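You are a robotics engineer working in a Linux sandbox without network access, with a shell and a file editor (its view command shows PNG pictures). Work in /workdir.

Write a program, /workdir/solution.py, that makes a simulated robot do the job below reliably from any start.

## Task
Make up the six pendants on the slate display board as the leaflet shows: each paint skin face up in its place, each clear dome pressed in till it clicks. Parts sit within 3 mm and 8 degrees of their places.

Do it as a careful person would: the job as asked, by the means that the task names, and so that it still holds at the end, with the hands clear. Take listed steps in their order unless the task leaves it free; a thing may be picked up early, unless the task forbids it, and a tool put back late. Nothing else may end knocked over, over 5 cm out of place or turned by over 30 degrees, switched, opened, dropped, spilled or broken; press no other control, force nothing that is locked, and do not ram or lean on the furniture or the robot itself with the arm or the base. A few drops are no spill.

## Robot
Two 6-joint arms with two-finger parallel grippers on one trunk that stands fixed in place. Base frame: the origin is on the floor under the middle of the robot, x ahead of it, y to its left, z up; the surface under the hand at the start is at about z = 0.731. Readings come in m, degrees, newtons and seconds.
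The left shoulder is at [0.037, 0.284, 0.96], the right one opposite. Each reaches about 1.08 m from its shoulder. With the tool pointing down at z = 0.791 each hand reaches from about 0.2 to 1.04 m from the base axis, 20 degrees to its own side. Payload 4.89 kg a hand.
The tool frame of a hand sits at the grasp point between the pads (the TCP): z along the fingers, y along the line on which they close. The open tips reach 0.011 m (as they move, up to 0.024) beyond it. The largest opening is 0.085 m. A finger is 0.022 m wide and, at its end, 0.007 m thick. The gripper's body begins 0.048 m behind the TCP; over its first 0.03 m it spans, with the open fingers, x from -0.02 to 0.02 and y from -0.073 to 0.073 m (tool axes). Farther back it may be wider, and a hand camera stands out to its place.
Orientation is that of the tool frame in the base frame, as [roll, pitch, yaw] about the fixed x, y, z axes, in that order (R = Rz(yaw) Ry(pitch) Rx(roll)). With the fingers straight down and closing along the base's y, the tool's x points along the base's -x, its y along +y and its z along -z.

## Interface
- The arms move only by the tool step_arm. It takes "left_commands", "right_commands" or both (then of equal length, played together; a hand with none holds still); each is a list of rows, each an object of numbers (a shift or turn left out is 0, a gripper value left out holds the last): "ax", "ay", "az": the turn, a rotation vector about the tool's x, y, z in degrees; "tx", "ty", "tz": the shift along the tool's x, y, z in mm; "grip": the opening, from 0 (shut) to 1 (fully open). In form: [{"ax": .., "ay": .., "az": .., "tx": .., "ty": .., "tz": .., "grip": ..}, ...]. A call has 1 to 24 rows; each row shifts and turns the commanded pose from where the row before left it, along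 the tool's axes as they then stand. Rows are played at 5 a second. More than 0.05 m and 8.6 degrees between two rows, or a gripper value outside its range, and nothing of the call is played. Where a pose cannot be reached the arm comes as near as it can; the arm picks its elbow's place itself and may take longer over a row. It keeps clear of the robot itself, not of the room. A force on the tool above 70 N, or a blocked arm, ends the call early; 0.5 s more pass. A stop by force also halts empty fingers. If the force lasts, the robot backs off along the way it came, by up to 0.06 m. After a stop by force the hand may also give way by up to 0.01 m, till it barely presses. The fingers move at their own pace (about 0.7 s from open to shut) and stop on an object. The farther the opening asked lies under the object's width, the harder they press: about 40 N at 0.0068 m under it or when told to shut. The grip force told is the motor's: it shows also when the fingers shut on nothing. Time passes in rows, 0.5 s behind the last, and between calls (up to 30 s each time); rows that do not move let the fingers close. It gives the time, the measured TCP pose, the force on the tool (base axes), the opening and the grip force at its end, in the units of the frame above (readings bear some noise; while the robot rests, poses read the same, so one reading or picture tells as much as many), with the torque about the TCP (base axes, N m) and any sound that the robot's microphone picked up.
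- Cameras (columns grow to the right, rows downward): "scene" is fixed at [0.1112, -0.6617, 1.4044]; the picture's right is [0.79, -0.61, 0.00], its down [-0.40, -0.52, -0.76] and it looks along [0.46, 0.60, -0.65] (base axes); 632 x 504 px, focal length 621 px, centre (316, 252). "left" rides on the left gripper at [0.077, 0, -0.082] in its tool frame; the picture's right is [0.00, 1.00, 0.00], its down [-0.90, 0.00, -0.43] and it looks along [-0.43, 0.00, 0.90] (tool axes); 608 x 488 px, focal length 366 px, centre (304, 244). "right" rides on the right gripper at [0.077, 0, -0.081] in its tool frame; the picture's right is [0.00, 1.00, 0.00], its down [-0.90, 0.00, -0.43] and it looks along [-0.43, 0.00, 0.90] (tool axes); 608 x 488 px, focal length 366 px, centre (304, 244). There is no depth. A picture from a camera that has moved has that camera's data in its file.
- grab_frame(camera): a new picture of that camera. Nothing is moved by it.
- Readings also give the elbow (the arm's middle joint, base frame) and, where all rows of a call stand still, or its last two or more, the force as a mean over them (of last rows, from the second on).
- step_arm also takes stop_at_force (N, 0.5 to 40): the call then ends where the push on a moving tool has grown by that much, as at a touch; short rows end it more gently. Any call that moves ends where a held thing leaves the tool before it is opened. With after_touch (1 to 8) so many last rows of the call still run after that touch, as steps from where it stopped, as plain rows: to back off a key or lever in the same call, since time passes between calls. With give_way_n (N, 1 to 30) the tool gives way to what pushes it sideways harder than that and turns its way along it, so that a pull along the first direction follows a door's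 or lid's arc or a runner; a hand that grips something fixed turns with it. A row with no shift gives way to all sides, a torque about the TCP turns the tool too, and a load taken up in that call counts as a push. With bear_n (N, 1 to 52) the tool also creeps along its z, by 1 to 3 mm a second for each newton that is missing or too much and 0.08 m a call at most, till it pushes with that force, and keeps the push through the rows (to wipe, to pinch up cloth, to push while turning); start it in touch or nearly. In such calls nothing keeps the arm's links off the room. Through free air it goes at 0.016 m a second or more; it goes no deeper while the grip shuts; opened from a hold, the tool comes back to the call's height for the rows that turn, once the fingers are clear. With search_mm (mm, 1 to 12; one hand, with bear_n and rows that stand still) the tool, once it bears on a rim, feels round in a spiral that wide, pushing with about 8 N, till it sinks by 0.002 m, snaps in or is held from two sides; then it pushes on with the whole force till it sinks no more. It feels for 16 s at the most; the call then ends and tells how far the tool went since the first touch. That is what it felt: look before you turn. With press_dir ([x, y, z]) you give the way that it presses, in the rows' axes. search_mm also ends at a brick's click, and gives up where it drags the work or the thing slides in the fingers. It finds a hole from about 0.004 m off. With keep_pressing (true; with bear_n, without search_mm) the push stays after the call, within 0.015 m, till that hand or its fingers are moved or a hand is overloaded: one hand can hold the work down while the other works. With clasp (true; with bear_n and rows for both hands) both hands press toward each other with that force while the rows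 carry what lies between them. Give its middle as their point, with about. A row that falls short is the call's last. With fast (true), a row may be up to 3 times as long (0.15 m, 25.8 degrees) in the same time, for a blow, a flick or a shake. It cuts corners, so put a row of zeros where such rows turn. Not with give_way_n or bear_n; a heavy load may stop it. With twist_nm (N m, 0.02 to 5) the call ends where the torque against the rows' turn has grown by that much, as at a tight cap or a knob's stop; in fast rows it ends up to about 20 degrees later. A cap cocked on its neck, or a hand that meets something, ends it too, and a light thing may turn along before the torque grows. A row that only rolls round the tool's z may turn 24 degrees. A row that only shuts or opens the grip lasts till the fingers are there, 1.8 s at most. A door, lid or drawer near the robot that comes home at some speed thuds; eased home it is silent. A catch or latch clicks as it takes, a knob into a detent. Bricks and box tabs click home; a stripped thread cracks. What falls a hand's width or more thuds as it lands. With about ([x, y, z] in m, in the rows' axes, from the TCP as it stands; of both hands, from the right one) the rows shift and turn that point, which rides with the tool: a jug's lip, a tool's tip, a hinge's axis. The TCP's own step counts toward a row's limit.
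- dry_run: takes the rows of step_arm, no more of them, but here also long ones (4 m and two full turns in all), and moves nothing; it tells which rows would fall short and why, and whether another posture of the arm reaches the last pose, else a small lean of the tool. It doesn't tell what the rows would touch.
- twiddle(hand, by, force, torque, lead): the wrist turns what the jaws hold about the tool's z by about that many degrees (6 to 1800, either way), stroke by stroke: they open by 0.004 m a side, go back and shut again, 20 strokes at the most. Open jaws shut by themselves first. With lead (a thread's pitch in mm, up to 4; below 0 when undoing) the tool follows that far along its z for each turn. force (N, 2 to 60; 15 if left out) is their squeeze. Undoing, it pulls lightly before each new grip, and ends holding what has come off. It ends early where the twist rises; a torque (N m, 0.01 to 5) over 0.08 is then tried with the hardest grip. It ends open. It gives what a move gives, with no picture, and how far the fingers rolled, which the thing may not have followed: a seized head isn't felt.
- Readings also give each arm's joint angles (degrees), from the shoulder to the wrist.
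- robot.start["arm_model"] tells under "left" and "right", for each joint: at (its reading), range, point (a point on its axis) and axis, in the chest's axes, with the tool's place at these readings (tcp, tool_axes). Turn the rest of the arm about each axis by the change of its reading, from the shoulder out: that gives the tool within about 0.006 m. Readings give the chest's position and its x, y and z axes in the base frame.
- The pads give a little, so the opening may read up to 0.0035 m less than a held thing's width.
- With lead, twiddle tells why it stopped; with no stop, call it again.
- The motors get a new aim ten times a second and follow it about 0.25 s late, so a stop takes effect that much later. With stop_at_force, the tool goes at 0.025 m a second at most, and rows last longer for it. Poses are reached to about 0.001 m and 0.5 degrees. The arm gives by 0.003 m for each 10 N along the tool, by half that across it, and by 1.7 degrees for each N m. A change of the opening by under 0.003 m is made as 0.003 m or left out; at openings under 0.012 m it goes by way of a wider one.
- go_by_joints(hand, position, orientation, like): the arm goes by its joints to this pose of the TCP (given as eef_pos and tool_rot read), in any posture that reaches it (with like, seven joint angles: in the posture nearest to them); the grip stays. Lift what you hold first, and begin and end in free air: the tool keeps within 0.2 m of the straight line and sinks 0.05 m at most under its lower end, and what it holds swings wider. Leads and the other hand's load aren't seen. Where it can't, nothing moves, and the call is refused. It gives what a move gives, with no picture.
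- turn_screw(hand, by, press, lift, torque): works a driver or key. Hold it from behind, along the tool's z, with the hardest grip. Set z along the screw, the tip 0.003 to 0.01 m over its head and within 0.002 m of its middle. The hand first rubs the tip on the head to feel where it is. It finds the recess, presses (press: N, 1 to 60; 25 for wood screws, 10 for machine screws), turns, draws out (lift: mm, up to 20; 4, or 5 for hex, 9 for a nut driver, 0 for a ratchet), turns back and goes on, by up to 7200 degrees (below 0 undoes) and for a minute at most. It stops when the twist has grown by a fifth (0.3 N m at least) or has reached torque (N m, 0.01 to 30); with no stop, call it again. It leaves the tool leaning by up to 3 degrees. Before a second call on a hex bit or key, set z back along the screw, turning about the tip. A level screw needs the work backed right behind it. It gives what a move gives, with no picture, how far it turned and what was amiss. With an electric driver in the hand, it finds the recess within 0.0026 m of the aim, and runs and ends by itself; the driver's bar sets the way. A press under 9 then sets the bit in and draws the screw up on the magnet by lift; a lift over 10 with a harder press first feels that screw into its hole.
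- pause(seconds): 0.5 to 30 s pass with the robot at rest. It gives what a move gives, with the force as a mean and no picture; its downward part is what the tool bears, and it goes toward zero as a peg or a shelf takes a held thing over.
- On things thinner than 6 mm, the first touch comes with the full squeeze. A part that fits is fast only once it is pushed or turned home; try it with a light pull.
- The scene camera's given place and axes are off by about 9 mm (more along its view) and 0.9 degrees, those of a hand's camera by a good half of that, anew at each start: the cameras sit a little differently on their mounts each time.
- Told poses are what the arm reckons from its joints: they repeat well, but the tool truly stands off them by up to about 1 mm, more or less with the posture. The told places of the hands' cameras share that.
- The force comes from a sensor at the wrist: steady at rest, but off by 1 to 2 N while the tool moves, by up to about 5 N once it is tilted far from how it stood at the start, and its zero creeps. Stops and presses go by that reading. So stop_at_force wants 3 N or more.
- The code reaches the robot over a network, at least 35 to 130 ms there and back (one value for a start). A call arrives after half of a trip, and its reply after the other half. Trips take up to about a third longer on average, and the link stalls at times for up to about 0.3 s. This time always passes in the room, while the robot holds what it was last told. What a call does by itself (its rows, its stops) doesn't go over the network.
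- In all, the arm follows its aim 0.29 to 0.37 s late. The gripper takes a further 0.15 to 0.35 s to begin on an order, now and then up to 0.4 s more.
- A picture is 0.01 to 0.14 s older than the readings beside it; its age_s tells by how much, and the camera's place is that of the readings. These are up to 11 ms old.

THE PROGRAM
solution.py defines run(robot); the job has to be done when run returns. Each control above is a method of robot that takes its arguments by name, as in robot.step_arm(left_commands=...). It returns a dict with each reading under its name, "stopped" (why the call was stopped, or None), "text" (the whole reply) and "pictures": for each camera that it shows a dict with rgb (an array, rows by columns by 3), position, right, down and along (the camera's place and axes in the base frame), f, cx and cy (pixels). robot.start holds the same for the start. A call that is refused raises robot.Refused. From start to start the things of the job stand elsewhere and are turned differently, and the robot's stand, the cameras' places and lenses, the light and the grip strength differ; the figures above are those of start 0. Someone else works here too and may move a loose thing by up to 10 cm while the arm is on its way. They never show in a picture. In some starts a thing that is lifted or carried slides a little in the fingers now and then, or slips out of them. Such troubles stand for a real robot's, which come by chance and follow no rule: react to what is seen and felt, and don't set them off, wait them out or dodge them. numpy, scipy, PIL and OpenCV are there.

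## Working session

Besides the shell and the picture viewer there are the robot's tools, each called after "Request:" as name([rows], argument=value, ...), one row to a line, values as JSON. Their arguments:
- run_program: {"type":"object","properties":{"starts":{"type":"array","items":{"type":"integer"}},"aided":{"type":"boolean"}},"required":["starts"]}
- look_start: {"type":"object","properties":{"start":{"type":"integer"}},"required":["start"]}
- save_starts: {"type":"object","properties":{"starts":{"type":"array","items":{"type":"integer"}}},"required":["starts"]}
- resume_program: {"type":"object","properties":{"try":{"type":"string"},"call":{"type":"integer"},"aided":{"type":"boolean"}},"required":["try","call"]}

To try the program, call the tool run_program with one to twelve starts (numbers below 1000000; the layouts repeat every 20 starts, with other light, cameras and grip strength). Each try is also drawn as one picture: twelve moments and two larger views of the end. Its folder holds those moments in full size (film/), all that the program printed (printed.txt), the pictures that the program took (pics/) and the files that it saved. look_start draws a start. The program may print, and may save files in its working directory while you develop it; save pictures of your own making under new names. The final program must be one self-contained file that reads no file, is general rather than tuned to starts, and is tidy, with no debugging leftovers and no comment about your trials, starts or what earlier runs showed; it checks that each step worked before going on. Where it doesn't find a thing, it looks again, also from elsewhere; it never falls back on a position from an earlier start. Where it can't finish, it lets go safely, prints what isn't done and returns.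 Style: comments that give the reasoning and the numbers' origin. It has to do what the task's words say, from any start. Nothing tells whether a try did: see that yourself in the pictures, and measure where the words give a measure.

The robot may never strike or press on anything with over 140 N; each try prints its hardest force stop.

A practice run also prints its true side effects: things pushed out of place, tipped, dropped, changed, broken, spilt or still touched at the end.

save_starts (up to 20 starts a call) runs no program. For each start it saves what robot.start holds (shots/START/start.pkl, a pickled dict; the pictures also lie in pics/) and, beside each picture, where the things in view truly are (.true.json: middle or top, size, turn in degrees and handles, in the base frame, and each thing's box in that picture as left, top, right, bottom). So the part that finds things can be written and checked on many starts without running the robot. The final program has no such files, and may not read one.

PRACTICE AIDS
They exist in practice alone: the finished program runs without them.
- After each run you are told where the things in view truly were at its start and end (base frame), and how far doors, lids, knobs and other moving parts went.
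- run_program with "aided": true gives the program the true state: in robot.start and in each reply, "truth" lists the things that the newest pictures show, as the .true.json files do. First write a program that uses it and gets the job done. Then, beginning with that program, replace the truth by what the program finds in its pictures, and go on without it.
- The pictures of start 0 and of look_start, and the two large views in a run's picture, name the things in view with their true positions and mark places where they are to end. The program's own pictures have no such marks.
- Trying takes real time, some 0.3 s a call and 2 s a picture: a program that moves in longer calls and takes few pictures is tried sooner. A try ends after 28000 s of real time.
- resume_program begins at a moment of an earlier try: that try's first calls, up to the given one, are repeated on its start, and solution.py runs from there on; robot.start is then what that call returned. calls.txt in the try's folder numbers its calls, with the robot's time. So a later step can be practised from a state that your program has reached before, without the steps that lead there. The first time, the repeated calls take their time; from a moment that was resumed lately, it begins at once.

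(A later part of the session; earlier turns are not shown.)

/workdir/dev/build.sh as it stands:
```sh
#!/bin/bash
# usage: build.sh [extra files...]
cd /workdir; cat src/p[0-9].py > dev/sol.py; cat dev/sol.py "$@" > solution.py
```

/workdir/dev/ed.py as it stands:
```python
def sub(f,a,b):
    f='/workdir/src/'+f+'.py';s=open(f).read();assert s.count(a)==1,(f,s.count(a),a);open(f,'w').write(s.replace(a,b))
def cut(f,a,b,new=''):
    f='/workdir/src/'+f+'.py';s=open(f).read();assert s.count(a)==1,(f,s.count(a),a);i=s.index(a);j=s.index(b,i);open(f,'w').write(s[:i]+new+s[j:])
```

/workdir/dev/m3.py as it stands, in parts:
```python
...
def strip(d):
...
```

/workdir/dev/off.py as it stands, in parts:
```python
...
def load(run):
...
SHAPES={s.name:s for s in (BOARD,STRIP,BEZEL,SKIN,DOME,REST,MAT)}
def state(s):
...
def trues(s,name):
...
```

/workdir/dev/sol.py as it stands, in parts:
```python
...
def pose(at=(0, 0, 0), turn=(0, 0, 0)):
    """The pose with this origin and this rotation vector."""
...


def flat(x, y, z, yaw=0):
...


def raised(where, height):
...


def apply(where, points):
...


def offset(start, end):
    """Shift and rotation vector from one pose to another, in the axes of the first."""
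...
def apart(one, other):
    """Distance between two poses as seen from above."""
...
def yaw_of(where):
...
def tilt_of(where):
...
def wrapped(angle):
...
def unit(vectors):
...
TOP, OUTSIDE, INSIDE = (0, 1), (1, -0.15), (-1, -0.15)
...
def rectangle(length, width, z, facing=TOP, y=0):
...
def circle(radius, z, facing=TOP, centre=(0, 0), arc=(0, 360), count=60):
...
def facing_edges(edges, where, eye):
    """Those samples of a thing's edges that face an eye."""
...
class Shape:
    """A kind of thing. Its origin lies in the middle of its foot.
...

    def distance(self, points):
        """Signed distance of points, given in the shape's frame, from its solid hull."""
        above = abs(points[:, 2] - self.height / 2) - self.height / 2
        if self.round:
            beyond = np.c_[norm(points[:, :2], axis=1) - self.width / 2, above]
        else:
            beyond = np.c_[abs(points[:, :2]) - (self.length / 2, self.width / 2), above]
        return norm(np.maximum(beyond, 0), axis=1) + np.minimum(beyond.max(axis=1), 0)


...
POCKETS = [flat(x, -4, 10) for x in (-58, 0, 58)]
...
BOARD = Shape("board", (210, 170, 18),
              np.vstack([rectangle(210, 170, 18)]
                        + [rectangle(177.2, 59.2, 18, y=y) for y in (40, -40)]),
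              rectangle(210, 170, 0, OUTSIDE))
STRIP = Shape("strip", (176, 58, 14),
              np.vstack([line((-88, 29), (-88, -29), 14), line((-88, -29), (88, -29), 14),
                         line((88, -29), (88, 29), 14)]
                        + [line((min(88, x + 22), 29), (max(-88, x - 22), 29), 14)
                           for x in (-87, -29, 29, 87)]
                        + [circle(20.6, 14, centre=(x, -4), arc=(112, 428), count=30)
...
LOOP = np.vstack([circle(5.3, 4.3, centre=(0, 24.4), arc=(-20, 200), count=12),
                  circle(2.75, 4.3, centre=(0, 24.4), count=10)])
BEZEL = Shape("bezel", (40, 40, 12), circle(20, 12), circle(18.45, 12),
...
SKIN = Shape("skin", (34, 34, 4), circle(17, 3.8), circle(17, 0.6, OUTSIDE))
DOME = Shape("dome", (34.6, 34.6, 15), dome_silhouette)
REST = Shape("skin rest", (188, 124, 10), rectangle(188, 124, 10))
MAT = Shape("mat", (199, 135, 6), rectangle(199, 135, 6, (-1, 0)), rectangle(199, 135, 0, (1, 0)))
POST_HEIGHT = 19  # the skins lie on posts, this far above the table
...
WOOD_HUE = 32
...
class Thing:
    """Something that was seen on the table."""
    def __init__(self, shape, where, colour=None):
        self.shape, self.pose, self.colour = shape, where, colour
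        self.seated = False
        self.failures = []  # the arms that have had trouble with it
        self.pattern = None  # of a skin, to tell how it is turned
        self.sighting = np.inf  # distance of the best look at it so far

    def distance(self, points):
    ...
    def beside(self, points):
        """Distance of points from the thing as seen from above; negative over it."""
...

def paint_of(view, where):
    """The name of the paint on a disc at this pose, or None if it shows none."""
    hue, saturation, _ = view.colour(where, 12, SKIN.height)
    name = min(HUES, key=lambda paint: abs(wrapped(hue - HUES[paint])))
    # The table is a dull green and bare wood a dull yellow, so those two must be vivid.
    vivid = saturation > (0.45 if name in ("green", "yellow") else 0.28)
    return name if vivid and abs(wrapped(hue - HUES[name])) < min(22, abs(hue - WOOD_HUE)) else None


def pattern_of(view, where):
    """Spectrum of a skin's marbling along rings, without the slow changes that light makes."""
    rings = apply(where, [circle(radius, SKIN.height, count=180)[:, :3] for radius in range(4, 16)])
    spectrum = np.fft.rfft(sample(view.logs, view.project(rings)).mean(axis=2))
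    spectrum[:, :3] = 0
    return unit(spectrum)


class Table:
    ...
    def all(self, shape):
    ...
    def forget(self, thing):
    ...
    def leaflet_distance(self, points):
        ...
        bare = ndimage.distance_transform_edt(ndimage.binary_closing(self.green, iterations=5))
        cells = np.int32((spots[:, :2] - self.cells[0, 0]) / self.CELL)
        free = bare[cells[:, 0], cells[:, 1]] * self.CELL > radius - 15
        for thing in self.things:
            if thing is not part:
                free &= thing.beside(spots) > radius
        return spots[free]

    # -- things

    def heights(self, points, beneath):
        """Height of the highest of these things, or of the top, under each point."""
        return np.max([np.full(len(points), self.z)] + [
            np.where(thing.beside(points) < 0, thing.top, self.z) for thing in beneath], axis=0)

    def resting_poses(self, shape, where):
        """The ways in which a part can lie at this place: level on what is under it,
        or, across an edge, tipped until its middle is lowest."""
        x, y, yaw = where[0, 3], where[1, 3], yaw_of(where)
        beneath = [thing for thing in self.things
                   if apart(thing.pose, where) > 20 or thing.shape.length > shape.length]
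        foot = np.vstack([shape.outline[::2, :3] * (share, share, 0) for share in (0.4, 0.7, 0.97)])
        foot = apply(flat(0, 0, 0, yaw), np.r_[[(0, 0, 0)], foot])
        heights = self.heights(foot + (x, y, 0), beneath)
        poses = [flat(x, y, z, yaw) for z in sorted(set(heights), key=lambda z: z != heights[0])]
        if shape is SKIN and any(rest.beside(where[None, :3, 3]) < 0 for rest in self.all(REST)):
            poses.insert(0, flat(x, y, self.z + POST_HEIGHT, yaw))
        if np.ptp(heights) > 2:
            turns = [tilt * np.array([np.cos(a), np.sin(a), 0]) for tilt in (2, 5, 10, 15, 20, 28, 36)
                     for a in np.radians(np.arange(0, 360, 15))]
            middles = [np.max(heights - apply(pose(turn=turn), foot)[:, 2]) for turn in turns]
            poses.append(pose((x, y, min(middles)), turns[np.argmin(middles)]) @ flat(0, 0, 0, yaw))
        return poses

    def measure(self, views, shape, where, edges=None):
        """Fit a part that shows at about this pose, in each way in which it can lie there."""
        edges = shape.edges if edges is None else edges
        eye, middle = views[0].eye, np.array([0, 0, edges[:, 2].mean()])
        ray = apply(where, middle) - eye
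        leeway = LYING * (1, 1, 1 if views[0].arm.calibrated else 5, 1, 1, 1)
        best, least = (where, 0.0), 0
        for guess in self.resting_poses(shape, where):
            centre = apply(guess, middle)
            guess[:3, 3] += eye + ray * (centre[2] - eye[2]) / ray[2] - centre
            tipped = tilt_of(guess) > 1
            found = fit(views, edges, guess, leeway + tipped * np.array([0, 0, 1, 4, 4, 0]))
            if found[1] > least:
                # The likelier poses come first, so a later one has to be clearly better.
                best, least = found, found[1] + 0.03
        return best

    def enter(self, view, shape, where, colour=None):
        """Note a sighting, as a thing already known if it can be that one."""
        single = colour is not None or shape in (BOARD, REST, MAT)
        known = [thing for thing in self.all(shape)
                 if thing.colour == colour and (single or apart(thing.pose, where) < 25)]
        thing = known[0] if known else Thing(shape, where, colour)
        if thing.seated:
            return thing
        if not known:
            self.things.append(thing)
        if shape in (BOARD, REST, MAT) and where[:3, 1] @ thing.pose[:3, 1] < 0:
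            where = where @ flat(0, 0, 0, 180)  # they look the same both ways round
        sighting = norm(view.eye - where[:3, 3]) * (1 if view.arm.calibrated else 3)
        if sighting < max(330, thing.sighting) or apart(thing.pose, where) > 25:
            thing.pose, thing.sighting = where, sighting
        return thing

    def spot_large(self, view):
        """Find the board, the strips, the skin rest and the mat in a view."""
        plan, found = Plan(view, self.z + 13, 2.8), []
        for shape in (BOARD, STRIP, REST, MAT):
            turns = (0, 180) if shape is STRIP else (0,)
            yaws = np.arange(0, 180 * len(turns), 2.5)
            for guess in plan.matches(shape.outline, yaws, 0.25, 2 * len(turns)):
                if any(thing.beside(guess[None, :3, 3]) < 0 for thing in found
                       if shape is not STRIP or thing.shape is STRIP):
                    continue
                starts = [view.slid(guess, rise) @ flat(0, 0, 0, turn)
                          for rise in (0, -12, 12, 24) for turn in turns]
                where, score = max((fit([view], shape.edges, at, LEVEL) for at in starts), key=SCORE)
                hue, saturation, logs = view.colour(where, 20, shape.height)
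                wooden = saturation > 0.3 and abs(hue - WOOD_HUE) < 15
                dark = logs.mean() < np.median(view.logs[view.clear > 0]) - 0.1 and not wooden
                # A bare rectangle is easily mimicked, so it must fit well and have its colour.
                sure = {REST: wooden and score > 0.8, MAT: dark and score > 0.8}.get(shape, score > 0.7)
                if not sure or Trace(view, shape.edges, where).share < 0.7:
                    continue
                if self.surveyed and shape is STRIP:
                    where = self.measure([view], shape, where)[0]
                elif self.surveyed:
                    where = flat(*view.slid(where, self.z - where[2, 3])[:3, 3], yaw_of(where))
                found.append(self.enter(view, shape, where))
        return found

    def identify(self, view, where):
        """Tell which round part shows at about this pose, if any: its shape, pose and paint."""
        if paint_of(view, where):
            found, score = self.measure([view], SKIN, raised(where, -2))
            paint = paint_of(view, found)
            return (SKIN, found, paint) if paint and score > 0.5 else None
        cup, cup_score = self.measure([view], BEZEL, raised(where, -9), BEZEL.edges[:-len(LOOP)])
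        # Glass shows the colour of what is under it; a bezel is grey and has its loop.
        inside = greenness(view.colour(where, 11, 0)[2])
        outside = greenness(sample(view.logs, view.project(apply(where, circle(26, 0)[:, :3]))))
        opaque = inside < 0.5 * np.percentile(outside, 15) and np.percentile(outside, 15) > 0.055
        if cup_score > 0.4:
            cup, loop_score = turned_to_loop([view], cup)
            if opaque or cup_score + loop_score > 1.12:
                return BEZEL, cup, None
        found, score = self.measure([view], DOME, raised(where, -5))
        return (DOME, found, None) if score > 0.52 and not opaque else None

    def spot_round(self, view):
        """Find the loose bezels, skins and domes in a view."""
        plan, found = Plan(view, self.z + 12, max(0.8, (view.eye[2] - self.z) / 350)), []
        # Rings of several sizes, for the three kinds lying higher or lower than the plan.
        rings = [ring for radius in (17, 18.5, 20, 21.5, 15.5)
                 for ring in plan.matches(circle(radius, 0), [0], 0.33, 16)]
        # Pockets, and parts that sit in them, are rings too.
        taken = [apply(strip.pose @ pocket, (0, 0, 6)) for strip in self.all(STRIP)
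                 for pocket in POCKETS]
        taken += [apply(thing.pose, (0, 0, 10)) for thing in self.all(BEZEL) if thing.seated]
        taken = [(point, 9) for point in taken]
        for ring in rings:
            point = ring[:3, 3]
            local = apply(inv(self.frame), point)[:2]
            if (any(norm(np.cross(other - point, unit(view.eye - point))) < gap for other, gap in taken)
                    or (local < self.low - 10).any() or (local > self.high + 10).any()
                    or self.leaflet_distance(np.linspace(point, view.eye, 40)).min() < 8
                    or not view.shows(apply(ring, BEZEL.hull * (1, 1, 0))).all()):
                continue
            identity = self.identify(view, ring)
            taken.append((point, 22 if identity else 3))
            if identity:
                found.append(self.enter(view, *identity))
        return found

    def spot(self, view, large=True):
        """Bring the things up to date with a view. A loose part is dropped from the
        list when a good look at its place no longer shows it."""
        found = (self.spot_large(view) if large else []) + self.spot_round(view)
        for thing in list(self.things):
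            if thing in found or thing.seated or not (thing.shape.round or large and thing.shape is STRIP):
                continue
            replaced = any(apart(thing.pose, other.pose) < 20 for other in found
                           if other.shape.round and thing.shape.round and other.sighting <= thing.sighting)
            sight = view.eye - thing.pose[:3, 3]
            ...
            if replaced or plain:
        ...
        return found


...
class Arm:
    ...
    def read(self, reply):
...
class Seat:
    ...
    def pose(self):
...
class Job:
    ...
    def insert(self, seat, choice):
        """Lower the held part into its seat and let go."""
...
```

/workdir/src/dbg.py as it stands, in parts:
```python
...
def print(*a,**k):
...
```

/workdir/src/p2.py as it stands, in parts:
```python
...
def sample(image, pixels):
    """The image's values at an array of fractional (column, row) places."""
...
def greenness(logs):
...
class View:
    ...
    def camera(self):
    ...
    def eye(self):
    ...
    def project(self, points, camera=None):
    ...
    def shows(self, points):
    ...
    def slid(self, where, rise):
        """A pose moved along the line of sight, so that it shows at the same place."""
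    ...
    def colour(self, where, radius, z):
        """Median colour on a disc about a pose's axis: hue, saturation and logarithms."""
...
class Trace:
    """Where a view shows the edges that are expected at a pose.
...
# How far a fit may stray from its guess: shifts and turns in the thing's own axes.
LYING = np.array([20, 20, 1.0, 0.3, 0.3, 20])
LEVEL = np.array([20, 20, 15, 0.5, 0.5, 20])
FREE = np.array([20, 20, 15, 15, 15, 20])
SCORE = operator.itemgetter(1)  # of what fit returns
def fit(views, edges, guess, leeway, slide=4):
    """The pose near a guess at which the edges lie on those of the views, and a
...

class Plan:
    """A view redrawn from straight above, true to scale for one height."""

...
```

View /workdir/pics/a.png

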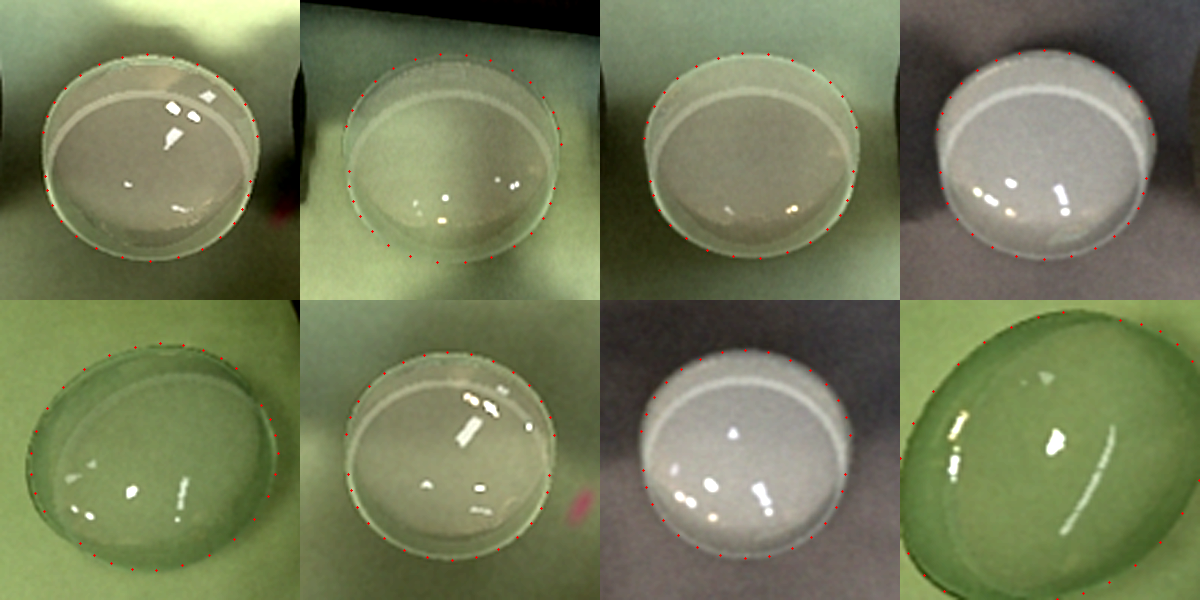

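```bash
cd /workdir/dev; python - <<'E'
from ed import *
sub('p1','rectangle(188, 124, 10))','rectangle(188, 124, 10), rectangle(188, 124, 0, OUTSIDE))')
sub('p1','''SKIN = Shape(''','''CUP, BEZEL.edges = BEZEL.edges, np.vstack([BEZEL.edges, LOOP])
SKIN = Shape(''')
sub('p2','''LYING = np.array([20, 20, 1.0, 0.3, 0.3, 20])''','''LYING = np.array([20, 20, 0.2, 0.3, 0.3, 20])''')
s=open('/workdir/src/p2.py').read();s=s[:s.index('class Plan')]+'''def edge_map(view, grid, cell):
    """The edges of a view, redrawn on a level grid of points. Their directions are given
    as doubled angles, so that it doesn't matter which side is the brighter."""
    pixels, height = view.project(grid), view.eye[2] - grid[0, 0, 2]
    # Beyond some 55 degrees from the vertical, things are too distorted to be matched.
    clear = sample(view.clear, pixels) * (norm(grid - view.eye, axis=2) < 1.75 * height)
    clear = cv2.erode(clear, np.ones((3, 3), np.uint8))
    blur = max(0.3, 0.5 * cell * view.focus / height)
    logs = sample(cv2.GaussianBlur(view.logs, (0, 0), blur), pixels)
    dx, dy = cv2.Scharr(logs, -1, 0, 1), cv2.Scharr(logs, -1, 1, 0)
    energy = np.sum(dx * dx + dy * dy, axis=2)
    floor = 3 * np.percentile(energy[clear > 0], 40) + 1e-6 if clear.any() else 1
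    doubled = np.dstack([np.sum(dx * dx - dy * dy, axis=2), np.sum(2 * dx * dy, axis=2)])
    return np.float32(doubled * (clear / (energy + floor))[..., None])


def edge_pattern(view, edges, where, pivot, half, cell):
    """How edges at a pose would show in an edge map through the pivot, half cells round it."""
    edges, sight = facing_edges(edges, where, view.eye), view.eye - apply(where, pivot)
    flatten = where[:3, :3].T @ np.r_[np.eye(2), [-sight[:2] / sight[2]]]
    cells = np.clip(np.round((edges[:, :3] - pivot) @ flatten / cell), -half, half).astype(int) + half
    tx, ty = unit(edges[:, 3:6] @ flatten).T
    pattern = np.zeros((2 * half + 1, 2 * half + 1, 2), np.float32)
    np.add.at(pattern, tuple(cells.T), np.c_[ty * ty - tx * tx, -2 * tx * ty] / max(1, len(edges)))
    return pattern


def search(views, edges, place, spread, heights, turns, cell):
    """Poses, the best first, at which edges agree with all views: within spread of a
    place, at any of these heights and turned in any of these ways."""
    points = facing_edges(edges, np.eye(4), (0, 0, 1000))[:, :3]
    pivot = np.array([0, 0, points[:, 2].mean()])
    half, reach = int(1.1 * norm(points - pivot, axis=1).max() / cell) + 2, int(spread / cell)
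    steps = cell * np.arange(-reach - half, reach + half + 1)
    grid = np.dstack(np.broadcast_arrays(place[0] + steps[:, None], place[1] + steps, pivot[2]))
    turns = [turn @ pose(-pivot) for turn in turns]
    middle = pose((*place[:2], np.mean(heights) + pivot[2]))
    patterns = [np.dstack([edge_pattern(view, edges, middle @ turn, pivot, half, cell)
                           for view in views]) for turn in turns]
    best, which = [], []
    for z in heights:
        seen = np.dstack([edge_map(view, grid + (0, 0, z), cell) for view in views]) / len(views)
        scores = np.array([cv2.matchTemplate(seen, pattern, cv2.TM_CCORR) for pattern in patterns])
        best.append(scores.max(axis=0))
        which.append(scores.argmax(axis=0))
    best = np.array(best)
    peaks = np.argwhere((best > 0.22) & (best == ndimage.maximum_filter(best, (5, 9, 9))))
    return [pose(grid[i + half, j + half] + (0, 0, heights[k])) @ turns[which[k][i, j]]
            for k, i, j in peaks[np.argsort(-best[tuple(peaks.T)])]]


def loop_score(views, where):
    """How well the better view shows a bezel's loop; its wall may hide it from the other."""
    return max(Trace(view, LOOP, where, 0.8, 1).score for view in views)


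def turned_to_loop(views, where):
    """A bezel's pose, turned about its axis to where the views show the loop, and how well."""
    turns = (where @ flat(0, 0, 0, yaw) for yaw in range(0, 360, 3))
    return max(((turned, loop_score(views, turned)) for turned in turns), key=SCORE)
''';open('/workdir/src/p2.py','w').write(s)

cut('p3','        self.seated = False\n','    def distance(self, points):\n        return self.shape','''        self.seated, self.level = False, True
        self.spread = 22  # how far it may lie from that pose
        self.sighting = np.inf  # distance of the best look at it so far
        self.failures = []  # the arms that have had trouble with it

    @property
    def middle(self):
        return apply(self.pose, self.shape.middle)

''')
cut('p3','def paint_of(','def pattern_of','''def least_glare(views, where):
    return max(views, key=lambda view: view.colour(where, 12, SKIN.height)[1])


def paint_of(views, where):
    """The name of the paint on a disc at this pose, or None if it shows none."""
    hue, saturation, _ = least_glare(views, where).colour(where, 12, SKIN.height)
    name = min(HUES, key=lambda paint: abs(wrapped(hue - HUES[paint])))
    if name in ("red", "pink"):  # near in hue, but pink is the paler
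        name = "red" if wrapped(hue) + 30 * (saturation - 0.5) > -1 else "pink"
    # The table is a dull green and bare wood a dull yellow, so those two must be vivid.
    vivid = saturation > {"green": 0.36, "yellow": 0.6}.get(name, 0.25)
    return name if vivid and abs(wrapped(hue - HUES[name])) < min(25, abs(hue - WOOD_HUE)) else None


''')
s=open('/workdir/src/p3.py').read();s=s[:s.index('    # -- things')]+'''    # -- things

    def supports(self, shape, place):
        """The heights at which a part could lie level at this place, the likeliest first."""
        point = np.array([place], float)
        beneath = [thing for thing in self.things
                   if thing.shape.length > max(50, shape.length) and thing.beside(point) < 4]
        heights = sorted((thing.top for thing in beneath), reverse=True)
        if shape is SKIN and any(thing.shape is REST for thing in beneath):
            heights.insert(0, self.z + POST_HEIGHT)
        return heights + [self.z] * all(thing.beside(point) > -4 for thing in beneath)

    def settle(self, view, shape, point):
        """Fit a round part that shows at a point of one view, taking it to lie level."""
        edges, rim = (CUP, 11) if shape is BEZEL else (shape.edges, 4)
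        guess = view.slid(pose(point), self.supports(shape, point)[0] + rim - point[2])
        return fit([view], edges, raised(guess, -rim), LYING + (0, 0, 2, 0, 0, 0), 8)

    def locate(self, views, part):
        """Measure a part in views from two sides, however it lies. Says whether it is there."""
        shape, yaw = part.shape, yaw_of(part.pose)
        if shape.round:
            turns = [flat(0, 0, 0, way) @ pose(turn=(tilt, 0, 0)) for tilt, stride in
                     ((0, 360), (15, 45), (30, 30), (45, 30)) for way in range(0, 360, stride)]
        else:
            turns = [flat(0, 0, 0, yaw + turn) @ pose(turn=tilt)
                     for turn in np.arange(-part.spread, part.spread, 9) / 3
                     for tilt in itertools.product((0, 14, -14, 28, -28), (0, 7, -7), [0])]
        edges, cell = CUP if shape is BEZEL else shape.edges, 1 if shape.round else 2.5
        # Its like, known to be another, must not pass for it; nor any ring for a dome.
        rivals = [thing for thing in self.things if thing is not part
                  and (thing.shape is shape or shape is DOME and thing.shape.round)]

        def vacant(where):
            return all(norm(thing.middle - apply(where, shape.middle)) > 13 for thing in rivals)

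        guesses = search(views, edges, part.middle, part.spread,
                         self.z + np.arange(0, 48, 2.5 * cell), turns, cell)
        finds = []
        for guess in list(filter(vacant, guesses))[:8]:
            where, score = fit(views, edges, guess, FREE, 2)
            paint = paint_of(views, where) if shape is SKIN else None
            if score < 0.42 or not vacant(where) or shape is SKIN and not paint:
                continue
            if shape is BEZEL:
                where, loop = turned_to_loop(views, where)
                where, score = fit(views, BEZEL.edges, where, FREE, 0)[0], min(score, loop - 0.1)
            finds.append((where, score + (score > 0.42 and paint == part.colour), paint))
        where, score, paint = max(finds, key=SCORE, default=(None, 0, None))
        if score < 0.42:
            return False
        part.pose, part.colour, part.spread, part.sighting = where, paint, 22, 0
        part.level = tilt_of(where) < (12 if shape is DOME else 5)
        if shape.round and part.level:
            # What it lies on tells its height better than the views do.
            x, y, z = part.middle - shape.middle
            support = min(self.supports(shape, part.middle), key=lambda height: abs(height - z))
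            part.level = abs(support - z) < 2
            if part.level:
                part.pose = flat(x, y, support, yaw_of(where))
        return True

    def enter(self, view, shape, where, colour=None):
        """Note a sighting, as a thing already known if it can be that one."""
        single = shape in (BOARD, REST, MAT)
        known = [thing for thing in self.all(shape) if single or apart(thing.pose, where) < 25]
        thing = known[0] if known else Thing(shape, where, colour)
        if not known:
            self.things.append(thing)
        if single and where[:3, 1] @ thing.pose[:3, 1] < 0:
            where = where @ flat(0, 0, 0, 180)  # they look the same both ways round
        sighting = norm(view.eye - where[:3, 3]) * (1 if view.arm.calibrated else 3)
        # A place is good to about a hundredth of the distance; beyond that, the thing has moved.
        moved = single and norm(offset(thing.pose, where)) > 0.015 * sighting
        if not thing.seated and (sighting < thing.sighting or moved):
            thing.pose, thing.colour, thing.sighting = where, colour, sighting
        return thing

    def scan(self, view, outline, z, yaws, cell):
        """Poses, the best first, at which a level outline shows anywhere in a view."""
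        height, ahead = view.eye[2] - z, view.camera[:3, 2]
        place = view.eye + 0.8 * height * ahead
        return search([view], outline, place, height, [z], [flat(0, 0, 0, yaw) for yaw in yaws], cell)

    def spot_large(self, view):
        """Find the board, the strips, the skin rest and the mat in a view."""
        found = []
        for shape in (BOARD, STRIP, REST, MAT):
            ways = 2 if shape is STRIP else 1
            guesses = self.scan(view, shape.outline, self.z, np.arange(0, 180 * ways, 3), 3.2)
            for guess in guesses[:3 * ways]:
                if any(thing.beside(guess[None, :3, 3]) < 0 for thing in found
                       if shape is not STRIP or thing.shape is STRIP):
                    continue
                where, score = max((fit([view], shape.edges, view.slid(guess, rise), LEVEL)
                                    for rise in (0, -12, 12)), key=SCORE)
                hue, saturation, logs = view.colour(where, 20, shape.height)
                wooden = saturation > 0.3 and abs(hue - WOOD_HUE) < 15
                dark = logs.mean() < np.median(view.logs[view.clear > 0]) - 0.1 and not wooden
                # A bare rectangle is easily mimicked, so it must fit well and have its colour.
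                sure = {REST: wooden and score > 0.75, MAT: dark and score > 0.8}.get(shape, score > 0.7)
                if sure and Trace(view, shape.edges, where).share > 0.7:
                    if self.surveyed and shape is not STRIP:
                        where = flat(*view.slid(where, self.z - where[2, 3])[:3, 3], yaw_of(where))
                    found.append(self.enter(view, shape, where))
        return found

    def identify(self, view, point):
        """Tell which round part shows at a point, if any: its shape, pose and paint."""
        where = pose(point)
        if paint_of([view], raised(where, -SKIN.height)):
            found, score = self.settle(view, SKIN, point)
            paint = paint_of([view], found)
            return (SKIN, found, paint) if paint and score > 0.4 else None
        cup, cup_score = self.settle(view, BEZEL, point)
        # Glass shows the colour of what is under it; a bezel is grey and has its loop.
        inside = greenness(view.colour(where, 11, 0)[2])
        outside = greenness(sample(view.logs, view.project(apply(where, circle(26, 0)[:, :3]))))
        opaque = inside < 0.4 * np.percentile(outside, 15) and np.percentile(outside, 15) > 0.055
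        if cup_score > 0.42:
            cup, loop = turned_to_loop([view], cup)
            if opaque or cup_score + loop > 1.25:
                return BEZEL, cup, None
        found, score = self.settle(view, DOME, point)
        return (DOME, found, None) if score > 0.52 and not opaque else None

    def spot_round(self, view):
        """Find the loose bezels, skins and domes in a view."""
        cell, found = max(0.8, (view.eye[2] - self.z) / 330), []
        # Rings of several sizes, for the three kinds lying higher or lower than 12 mm.
        rings = [ring for radius in (17, 18.5, 20, 21.5)
                 for ring in self.scan(view, circle(radius, 0), self.z + 12, [0], cell)[:20]]
        # Pockets, and parts that sit in them, are rings too.
        taken = [apply(strip.pose @ pocket, (0, 0, 4)) for strip in self.all(STRIP)
                 for pocket in POCKETS]
        taken += [apply(thing.pose, (0, 0, 10)) for thing in self.all(BEZEL) if thing.seated]
        taken = [(point, 12) for point in taken]
        for ring in rings:
            point = ring[:3, 3]
            local = apply(inv(self.frame), point)[:2]
            if (any(norm(np.cross(other - point, unit(view.eye - point))) < gap for other, gap in taken)
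                    or (local < self.low - 10).any() or (local > self.high + 10).any()
                    or self.leaflet_distance(np.linspace(point, view.eye, 40)).min() < 8
                    or not view.shows(apply(ring, BEZEL.hull * (1, 1, 0))).all()):
                continue
            identity = self.identify(view, point)
            taken.append((point, 26 if identity else 3))
            if identity:
                found.append(self.enter(view, *identity))
        return found

    def spot(self, view, large=True, keep=None):
        """Bring the things up to date with a view. A loose part is dropped from the
        list when a good look at its place no longer shows it."""
        found = (self.spot_large(view) if large else []) + self.spot_round(view)
        for thing in list(self.things):
            if thing is keep or thing.seated or not thing.shape.round:
                continue
            replaced = any(other is not thing and other.shape.round and other.sighting < thing.sighting
                           and apart(thing.pose, other.pose) < 20 for other in self.things)
            sight = view.eye - thing.pose[:3, 3]
            plain = (norm(sight) < 330 and sight[2] > 0.85 * norm(sight) and thing.level
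                     and view.shows(apply(thing.pose, thing.shape.hull * 1.1)).all())
            if replaced or plain and thing not in found:
                self.forget(thing)
        return found
''';open('/workdir/src/p3.py','w').write(s)
E
./build.sh
cat > t28.py <<'E'
from off import *
import sol
# locate on recorded pairs:  run i j shape x y spread
def go(r,i,j,name,x,y,spread,yaw=0,colour=None):
    S=load(r);v,tb=state(S[j]);v0,_=state(S[i]);sh=SHAPES[name]
    tb.things=[t for t in tb.things if t.seated or not(t.shape.round or t.shape is sh)]
    p=Thing(sh,flat(x,y,tb.z+10,yaw),colour);p.spread=spread;t0=time.time();F=[]
    f0=sol.fit
    def f(*a,**k): r=f0(*a,**k);F.append(r);return r
    sol.fit=f;ok=tb.locate([v0,v],p);sol.fit=f0
    print(r,name,ok,p.middle,'tilt %.0f yaw %.0f'%(tilt_of(p.pose),yaw_of(p.pose)),p.level,p.colour,np.array([f[1] for f in F]),'%.1fs'%(time.time()-t0),'base %.0f'%np.degrees(np.arccos(unit(v.eye-p.middle)@unit(v0.eye-p.middle))),[(t['c'],t['tilt'],t['yaw']) for t in trues(S[j],name) if norm(t['c'][:2]-(x,y))<spread])
if __name__=='__main__':
    go('012_start103',171,234,'dome',640,110,22)
    go('012_start103',171,160,'dome',640,110,22)
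    go('012_start103',171,160,'dome',600,100,70)
    go('012_start104',107,113,'skin',500,250,70,colour='red')
    go('012_start104',112,113,'skin',520,270,22,colour='red')
    go('012_start106',27,310,'strip',640,234,70,-95)
    go('012_start103',65,66,'bezel',480,520,22)
    go('012_start105',45,46,'bezel',510,300,22)
    go('012_start107',108,109,'skin',653,-151,22,colour='yellow')
    go('012_start103',144,145,'dome',330,-86,22)
    go('012_start103',148,149,'dome',435,-227,22)
E
python t28.py
```

```text
012_start103 dome False [640.   110.   742.51] tilt 0 yaw -0 True None [0.23 0.26 0.21 0.22 0.27 0.15 0.25 0.22] 1.4s base 34 [(array([654., 126., 765.]), 20, 77.0)]
012_start103 dome True [655.43 119.2  731.6 ] tilt 10 yaw -174 False None [0.43 0.28] 1.2s base 43 [(array([654., 126., 765.]), 20, 77.0)]
012_start103 dome True [562.22  89.66 767.22] tilt 20 yaw 105 False None [0.5  0.36 0.43 0.29 0.49 0.46 0.35 0.3 ] 3.0s base 60 [(array([654., 126., 765.]), 20, 77.0)]
012_start104 skin True [520.1  277.51 767.22] tilt 14 yaw 90 False red [0.82 0.71 0.51 0.51 0.53 0.46 0.45 0.45] 2.9s base 20 [(array([520., 277., 768.]), 20, -35.0)]
012_start104 skin True [519.98 277.17 766.43] tilt 14 yaw 90 False red [0.54 0.52 0.34 0.29 0.21 0.28 0.15 0.25] 1.2s base 24 [(array([520., 277., 768.]), 20, -35.0)]
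012_start106 strip True [599.68 232.75 760.19] tilt 27 yaw -104 False None [0.84 0.41 0.21 0.19 0.33] 5.4s base 48 [(array([599., 234., 761.]), 27, -104.0)]
012_start103 bezel False [480.   520.   741.01] tilt 0 yaw -0 True None [0.4  0.23 0.21] 1.3s base 17 [(array([476.42, 521.78, 731.  ]), 0, 175.0)]
012_start105 bezel False [510.   300.   753.55] tilt 0 yaw -0 True None [0.41] 1.3s base 17 [(array([512.75, 305.33, 742.  ]), 0, 82.0)]
012_start107 skin True [ 647.07 -152.89  749.39] tilt 3 yaw -90 False yellow [0.65 0.3  0.26 0.23 0.21 0.23] 1.2s base 18 [(array([ 647., -153.,  746.]), 0, -92.0)]
012_start103 dome True [330.08 -85.44 730.35] tilt 38 yaw -87 False None [0.39 0.57 0.2  0.19 0.35 0.28 0.15 0.18] 1.3s base 17 []
012_start103 dome True [ 436.56 -229.14  737.49] tilt 38 yaw 121 False None [0.72 0.37 0.47 0.29 0.17 0.17 0.2  0.32] 1.3s base 24 []
```

```bash
cd /workdir && wc -l src/* && cat src/p1.py
```

```text
   70 src/dbg.py
   25 src/dbg_survey.py
  187 src/p1.py
  251 src/p2.py
  336 src/p3.py
  258 src/p4.py
  510 src/p5.py
    7 src/x_probe.py
 1644 total
"""Make up the six pendants on the slate display board.

The hands map the table with their cameras, calibrate those on a thing of known
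shape, and then follow the leaflet: strips, bezels, paint skins, domes. Each part
goes through one loop: find it, measure it, grip it, measure it in the fingers,
seat it by feel, and look whether it sits. What goes wrong on the way only sends
the part round that loop again.

Lengths are in mm, angles in degrees and forces in N. A pose is a 4 x 4 matrix,
in the base frame unless said otherwise.
"""
import itertools
import operator

import cv2
import numpy as np
from numpy.linalg import inv, norm
from scipy import ndimage
from scipy.spatial.transform import Rotation


# ------------------------------------------------------------------ geometry

def pose(at=(0, 0, 0), turn=(0, 0, 0)):
    """The pose with this origin and this rotation vector."""
    matrix = np.eye(4)
    matrix[:3, :3] = cv2.Rodrigues(np.radians(np.asarray(turn, float)))[0]
    matrix[:3, 3] = at
    return matrix


def flat(x, y, z, yaw=0):
    return pose((x, y, z), (0, 0, yaw))


def raised(where, height):
    return pose((0, 0, height)) @ where


def apply(where, points):
    return np.asarray(points, float) @ where[:3, :3].T + where[:3, 3]


def offset(start, end):
    """Shift and rotation vector from one pose to another, in the axes of the first."""
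    step = inv(start) @ end
    return np.r_[step[:3, 3], Rotation.from_matrix(step[:3, :3]).as_rotvec(degrees=True)]


def nudged(where, step):
    """The reverse of offset."""
    return where @ pose(step[:3], step[3:])


def apart(one, other):
    """Distance between two poses as seen from above."""
    return norm(one[:2, 3] - other[:2, 3])


def yaw_of(where):
    return np.degrees(np.arctan2(-where[0, 1], where[1, 1]))


def tilt_of(where):
    return np.degrees(np.arccos(min(1.0, abs(where[2, 2]))))


def wrapped(angle):
    return (angle + 180) % 360 - 180


def unit(vectors):
    return vectors / (norm(vectors, axis=-1, keepdims=True) + 1e-12)


# -------------------------------------------------------------------- shapes
# An edge is sampled as rows of point, tangent and facing; a sample can be seen
# from the side that it faces. A facing is given as (outward, upward).
# All sizes were measured on the kit, by fitting these edges to close pictures.

TOP, OUTSIDE, INSIDE = (0, 1), (1, -0.15), (-1, -0.15)


def line(start, end, z, facing=TOP):
    """Samples of a level straight edge, with its outside to the right."""
    start, end = np.array([*start, z], float), np.array([*end, z], float)
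    count = max(3, int(norm(end - start) / 4))
    along = unit(end - start)
    points = start + np.outer((np.arange(count) + 0.5) / count, end - start)
    faces = [along[1] * facing[0], -along[0] * facing[0], facing[1]]
    return np.c_[points, np.tile([*along, *faces], (count, 1))]


def rectangle(length, width, z, facing=TOP, y=0):
    corners = np.array([(-1, -1), (1, -1), (1, 1), (-1, 1)]) * (length / 2, width / 2) + (0, y)
    return np.vstack([line(corners[i - 1], corners[i], z, facing) for i in range(4)])


def circle(radius, z, facing=TOP, centre=(0, 0), arc=(0, 360), count=60):
    angle = np.radians(arc[0] + (arc[1] - arc[0]) * (np.arange(count) + 0.5) / count)
    cos, sin, one = np.cos(angle), np.sin(angle), np.ones(count)
    return np.c_[centre[0] + radius * cos, centre[1] + radius * sin, z * one,
                 -sin, cos, 0 * one, facing[0] * cos, facing[0] * sin, facing[1] * one]


def dome_silhouette(eye):
    """Clear glass shows only its silhouette, which depends on where it is seen from.
    The dome is a cylinder under a flattened cap."""
    sight = unit(eye - (0, 0, 6))
    across = unit(np.cross(sight, (1, 0.3, 0)))
    normals = circle(1, 0)[:, :2] @ [across, np.cross(sight, across)]
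    axes = np.where(normals[:, 2:] > 0, (DP[0], DP[0], DP[2]), (DP[3], DP[3], DP[5]))
    points = axes * unit(axes * normals) + np.outer(normals[:, 2] > 0, (0, 0, DP[1]-DP[4]))+(0,0,DP[4])
    return np.c_[points, np.cross(sight, normals), np.tile(sight, (len(points), 1))]
DP=[17.3,8,7,17.3,0,0]

def facing_edges(edges, where, eye):
    """Those samples of a thing's edges that face an eye."""
    eye = apply(inv(where), eye)
    edges = edges(eye) if callable(edges) else edges
    return edges[np.sum(edges[:, 6:] * (eye - edges[:, :3]), axis=1) > 0]


class Shape:
    """A kind of thing. Its origin lies in the middle of its foot.

    outline holds the edges, all at one height, by which it is picked out in a wide view;
    details are further edges that help to measure it.
    """

    def __init__(self, name, size, outline, *details):
        self.name, self.outline = name, outline
        self.edges = np.vstack([outline, *details]) if details else outline
        self.length, self.width, self.height = size
        self.round = self.length == self.width
        self.middle = np.array([0, 0, self.height / 2])
        if self.round:
            rim = circle(self.width / 2, 0, count=20)[:, :2]
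        else:
            rim = np.array([(-1, -1), (1, -1), (1, 1), (-1, 1)]) * size[:2] / 2
        self.hull = np.array([(x, y, z) for x, y in rim for z in (0, self.height)])

    def distance(self, points):
        """Signed distance of points, given in the shape's frame, from its solid hull."""
        above = abs(points[:, 2] - self.height / 2) - self.height / 2
        if self.round:
            beyond = np.c_[norm(points[:, :2], axis=1) - self.width / 2, above]
        else:
            beyond = np.c_[abs(points[:, :2]) - (self.length / 2, self.width / 2), above]
        return norm(np.maximum(beyond, 0), axis=1) + np.minimum(beyond.max(axis=1), 0)


# Seats in the frame of what holds them. Slots and loops point along +y.
RECESSES = [flat(0, 40, 13), flat(0, -40, 13)]
POCKETS = [flat(x, -4, 10) for x in (-58, 0, 58)]
SKIN_SEAT, DOME_SEAT = flat(0, 0, 3.5), flat(0, 0, 7.3)

BOARD = Shape("board", (210, 170, 18),
              np.vstack([rectangle(210, 170, 18)]
                        + [rectangle(177.2, 59.2, 18, y=y) for y in (40, -40)]),
              rectangle(210, 170, 0, OUTSIDE))
STRIP = Shape("strip", (176, 58, 14),
              np.vstack([line((-88, 29), (-88, -29), 14), line((-88, -29), (88, -29), 14),
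                         line((88, -29), (88, 29), 14)]
                        + [line((min(88, x + 22), 29), (max(-88, x - 22), 29), 14)
                           for x in (-87, -29, 29, 87)]
                        + [circle(20.6, 14, centre=(x, -4), arc=(112, 428), count=30)
                           for x in (-58, 0, 58)]),
              *[line((x + side, 17), (x + side, 28), 14)
                for x in (-58, 0, 58) for side in (-6.25, 6.25)])
LOOP = np.vstack([circle(5.3, 4.3, centre=(0, 24.4), arc=(-20, 200), count=12),
                  circle(2.75, 4.3, centre=(0, 24.4), count=10)])
BEZEL = Shape("bezel", (40, 40, 12), circle(20, 12), circle(18.45, 12),
              circle(17.5, 3.5, (-1, 0)), circle(20, 2, OUTSIDE))
CUP, BEZEL.edges = BEZEL.edges, np.vstack([BEZEL.edges, LOOP])
SKIN = Shape("skin", (34, 34, 4), circle(17, 3.8), circle(17, 0.6, OUTSIDE))
DOME = Shape("dome", (34.6, 34.6, 15), dome_silhouette)
REST = Shape("skin rest", (188, 124, 10), rectangle(188, 124, 10), rectangle(188, 124, 0, OUTSIDE))
MAT = Shape("mat", (199, 135, 6), rectangle(199, 135, 6, (-1, 0)), rectangle(199, 135, 0, (1, 0)))
POST_HEIGHT = 19  # the skins lie on posts, this far above the table
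LEAFLET_WIDTH, LEAFLET_DEPTH, LEAFLET_HEIGHT = 424, 165, 275  # a wedge that leans back by 30

# The leaflet's view from above, with the loops up: rows from the top, then from the left.
COLOURS = [("red", "yellow", "green"), ("blue", "purple", "pink")]
# Hue of each paint, and of the wooden rest, as the hand cameras show it.
HUES = {"red": 5, "yellow": 46, "green": 107, "blue": 225, "purple": 277, "pink": 347}
WOOD_HUE = 32
```

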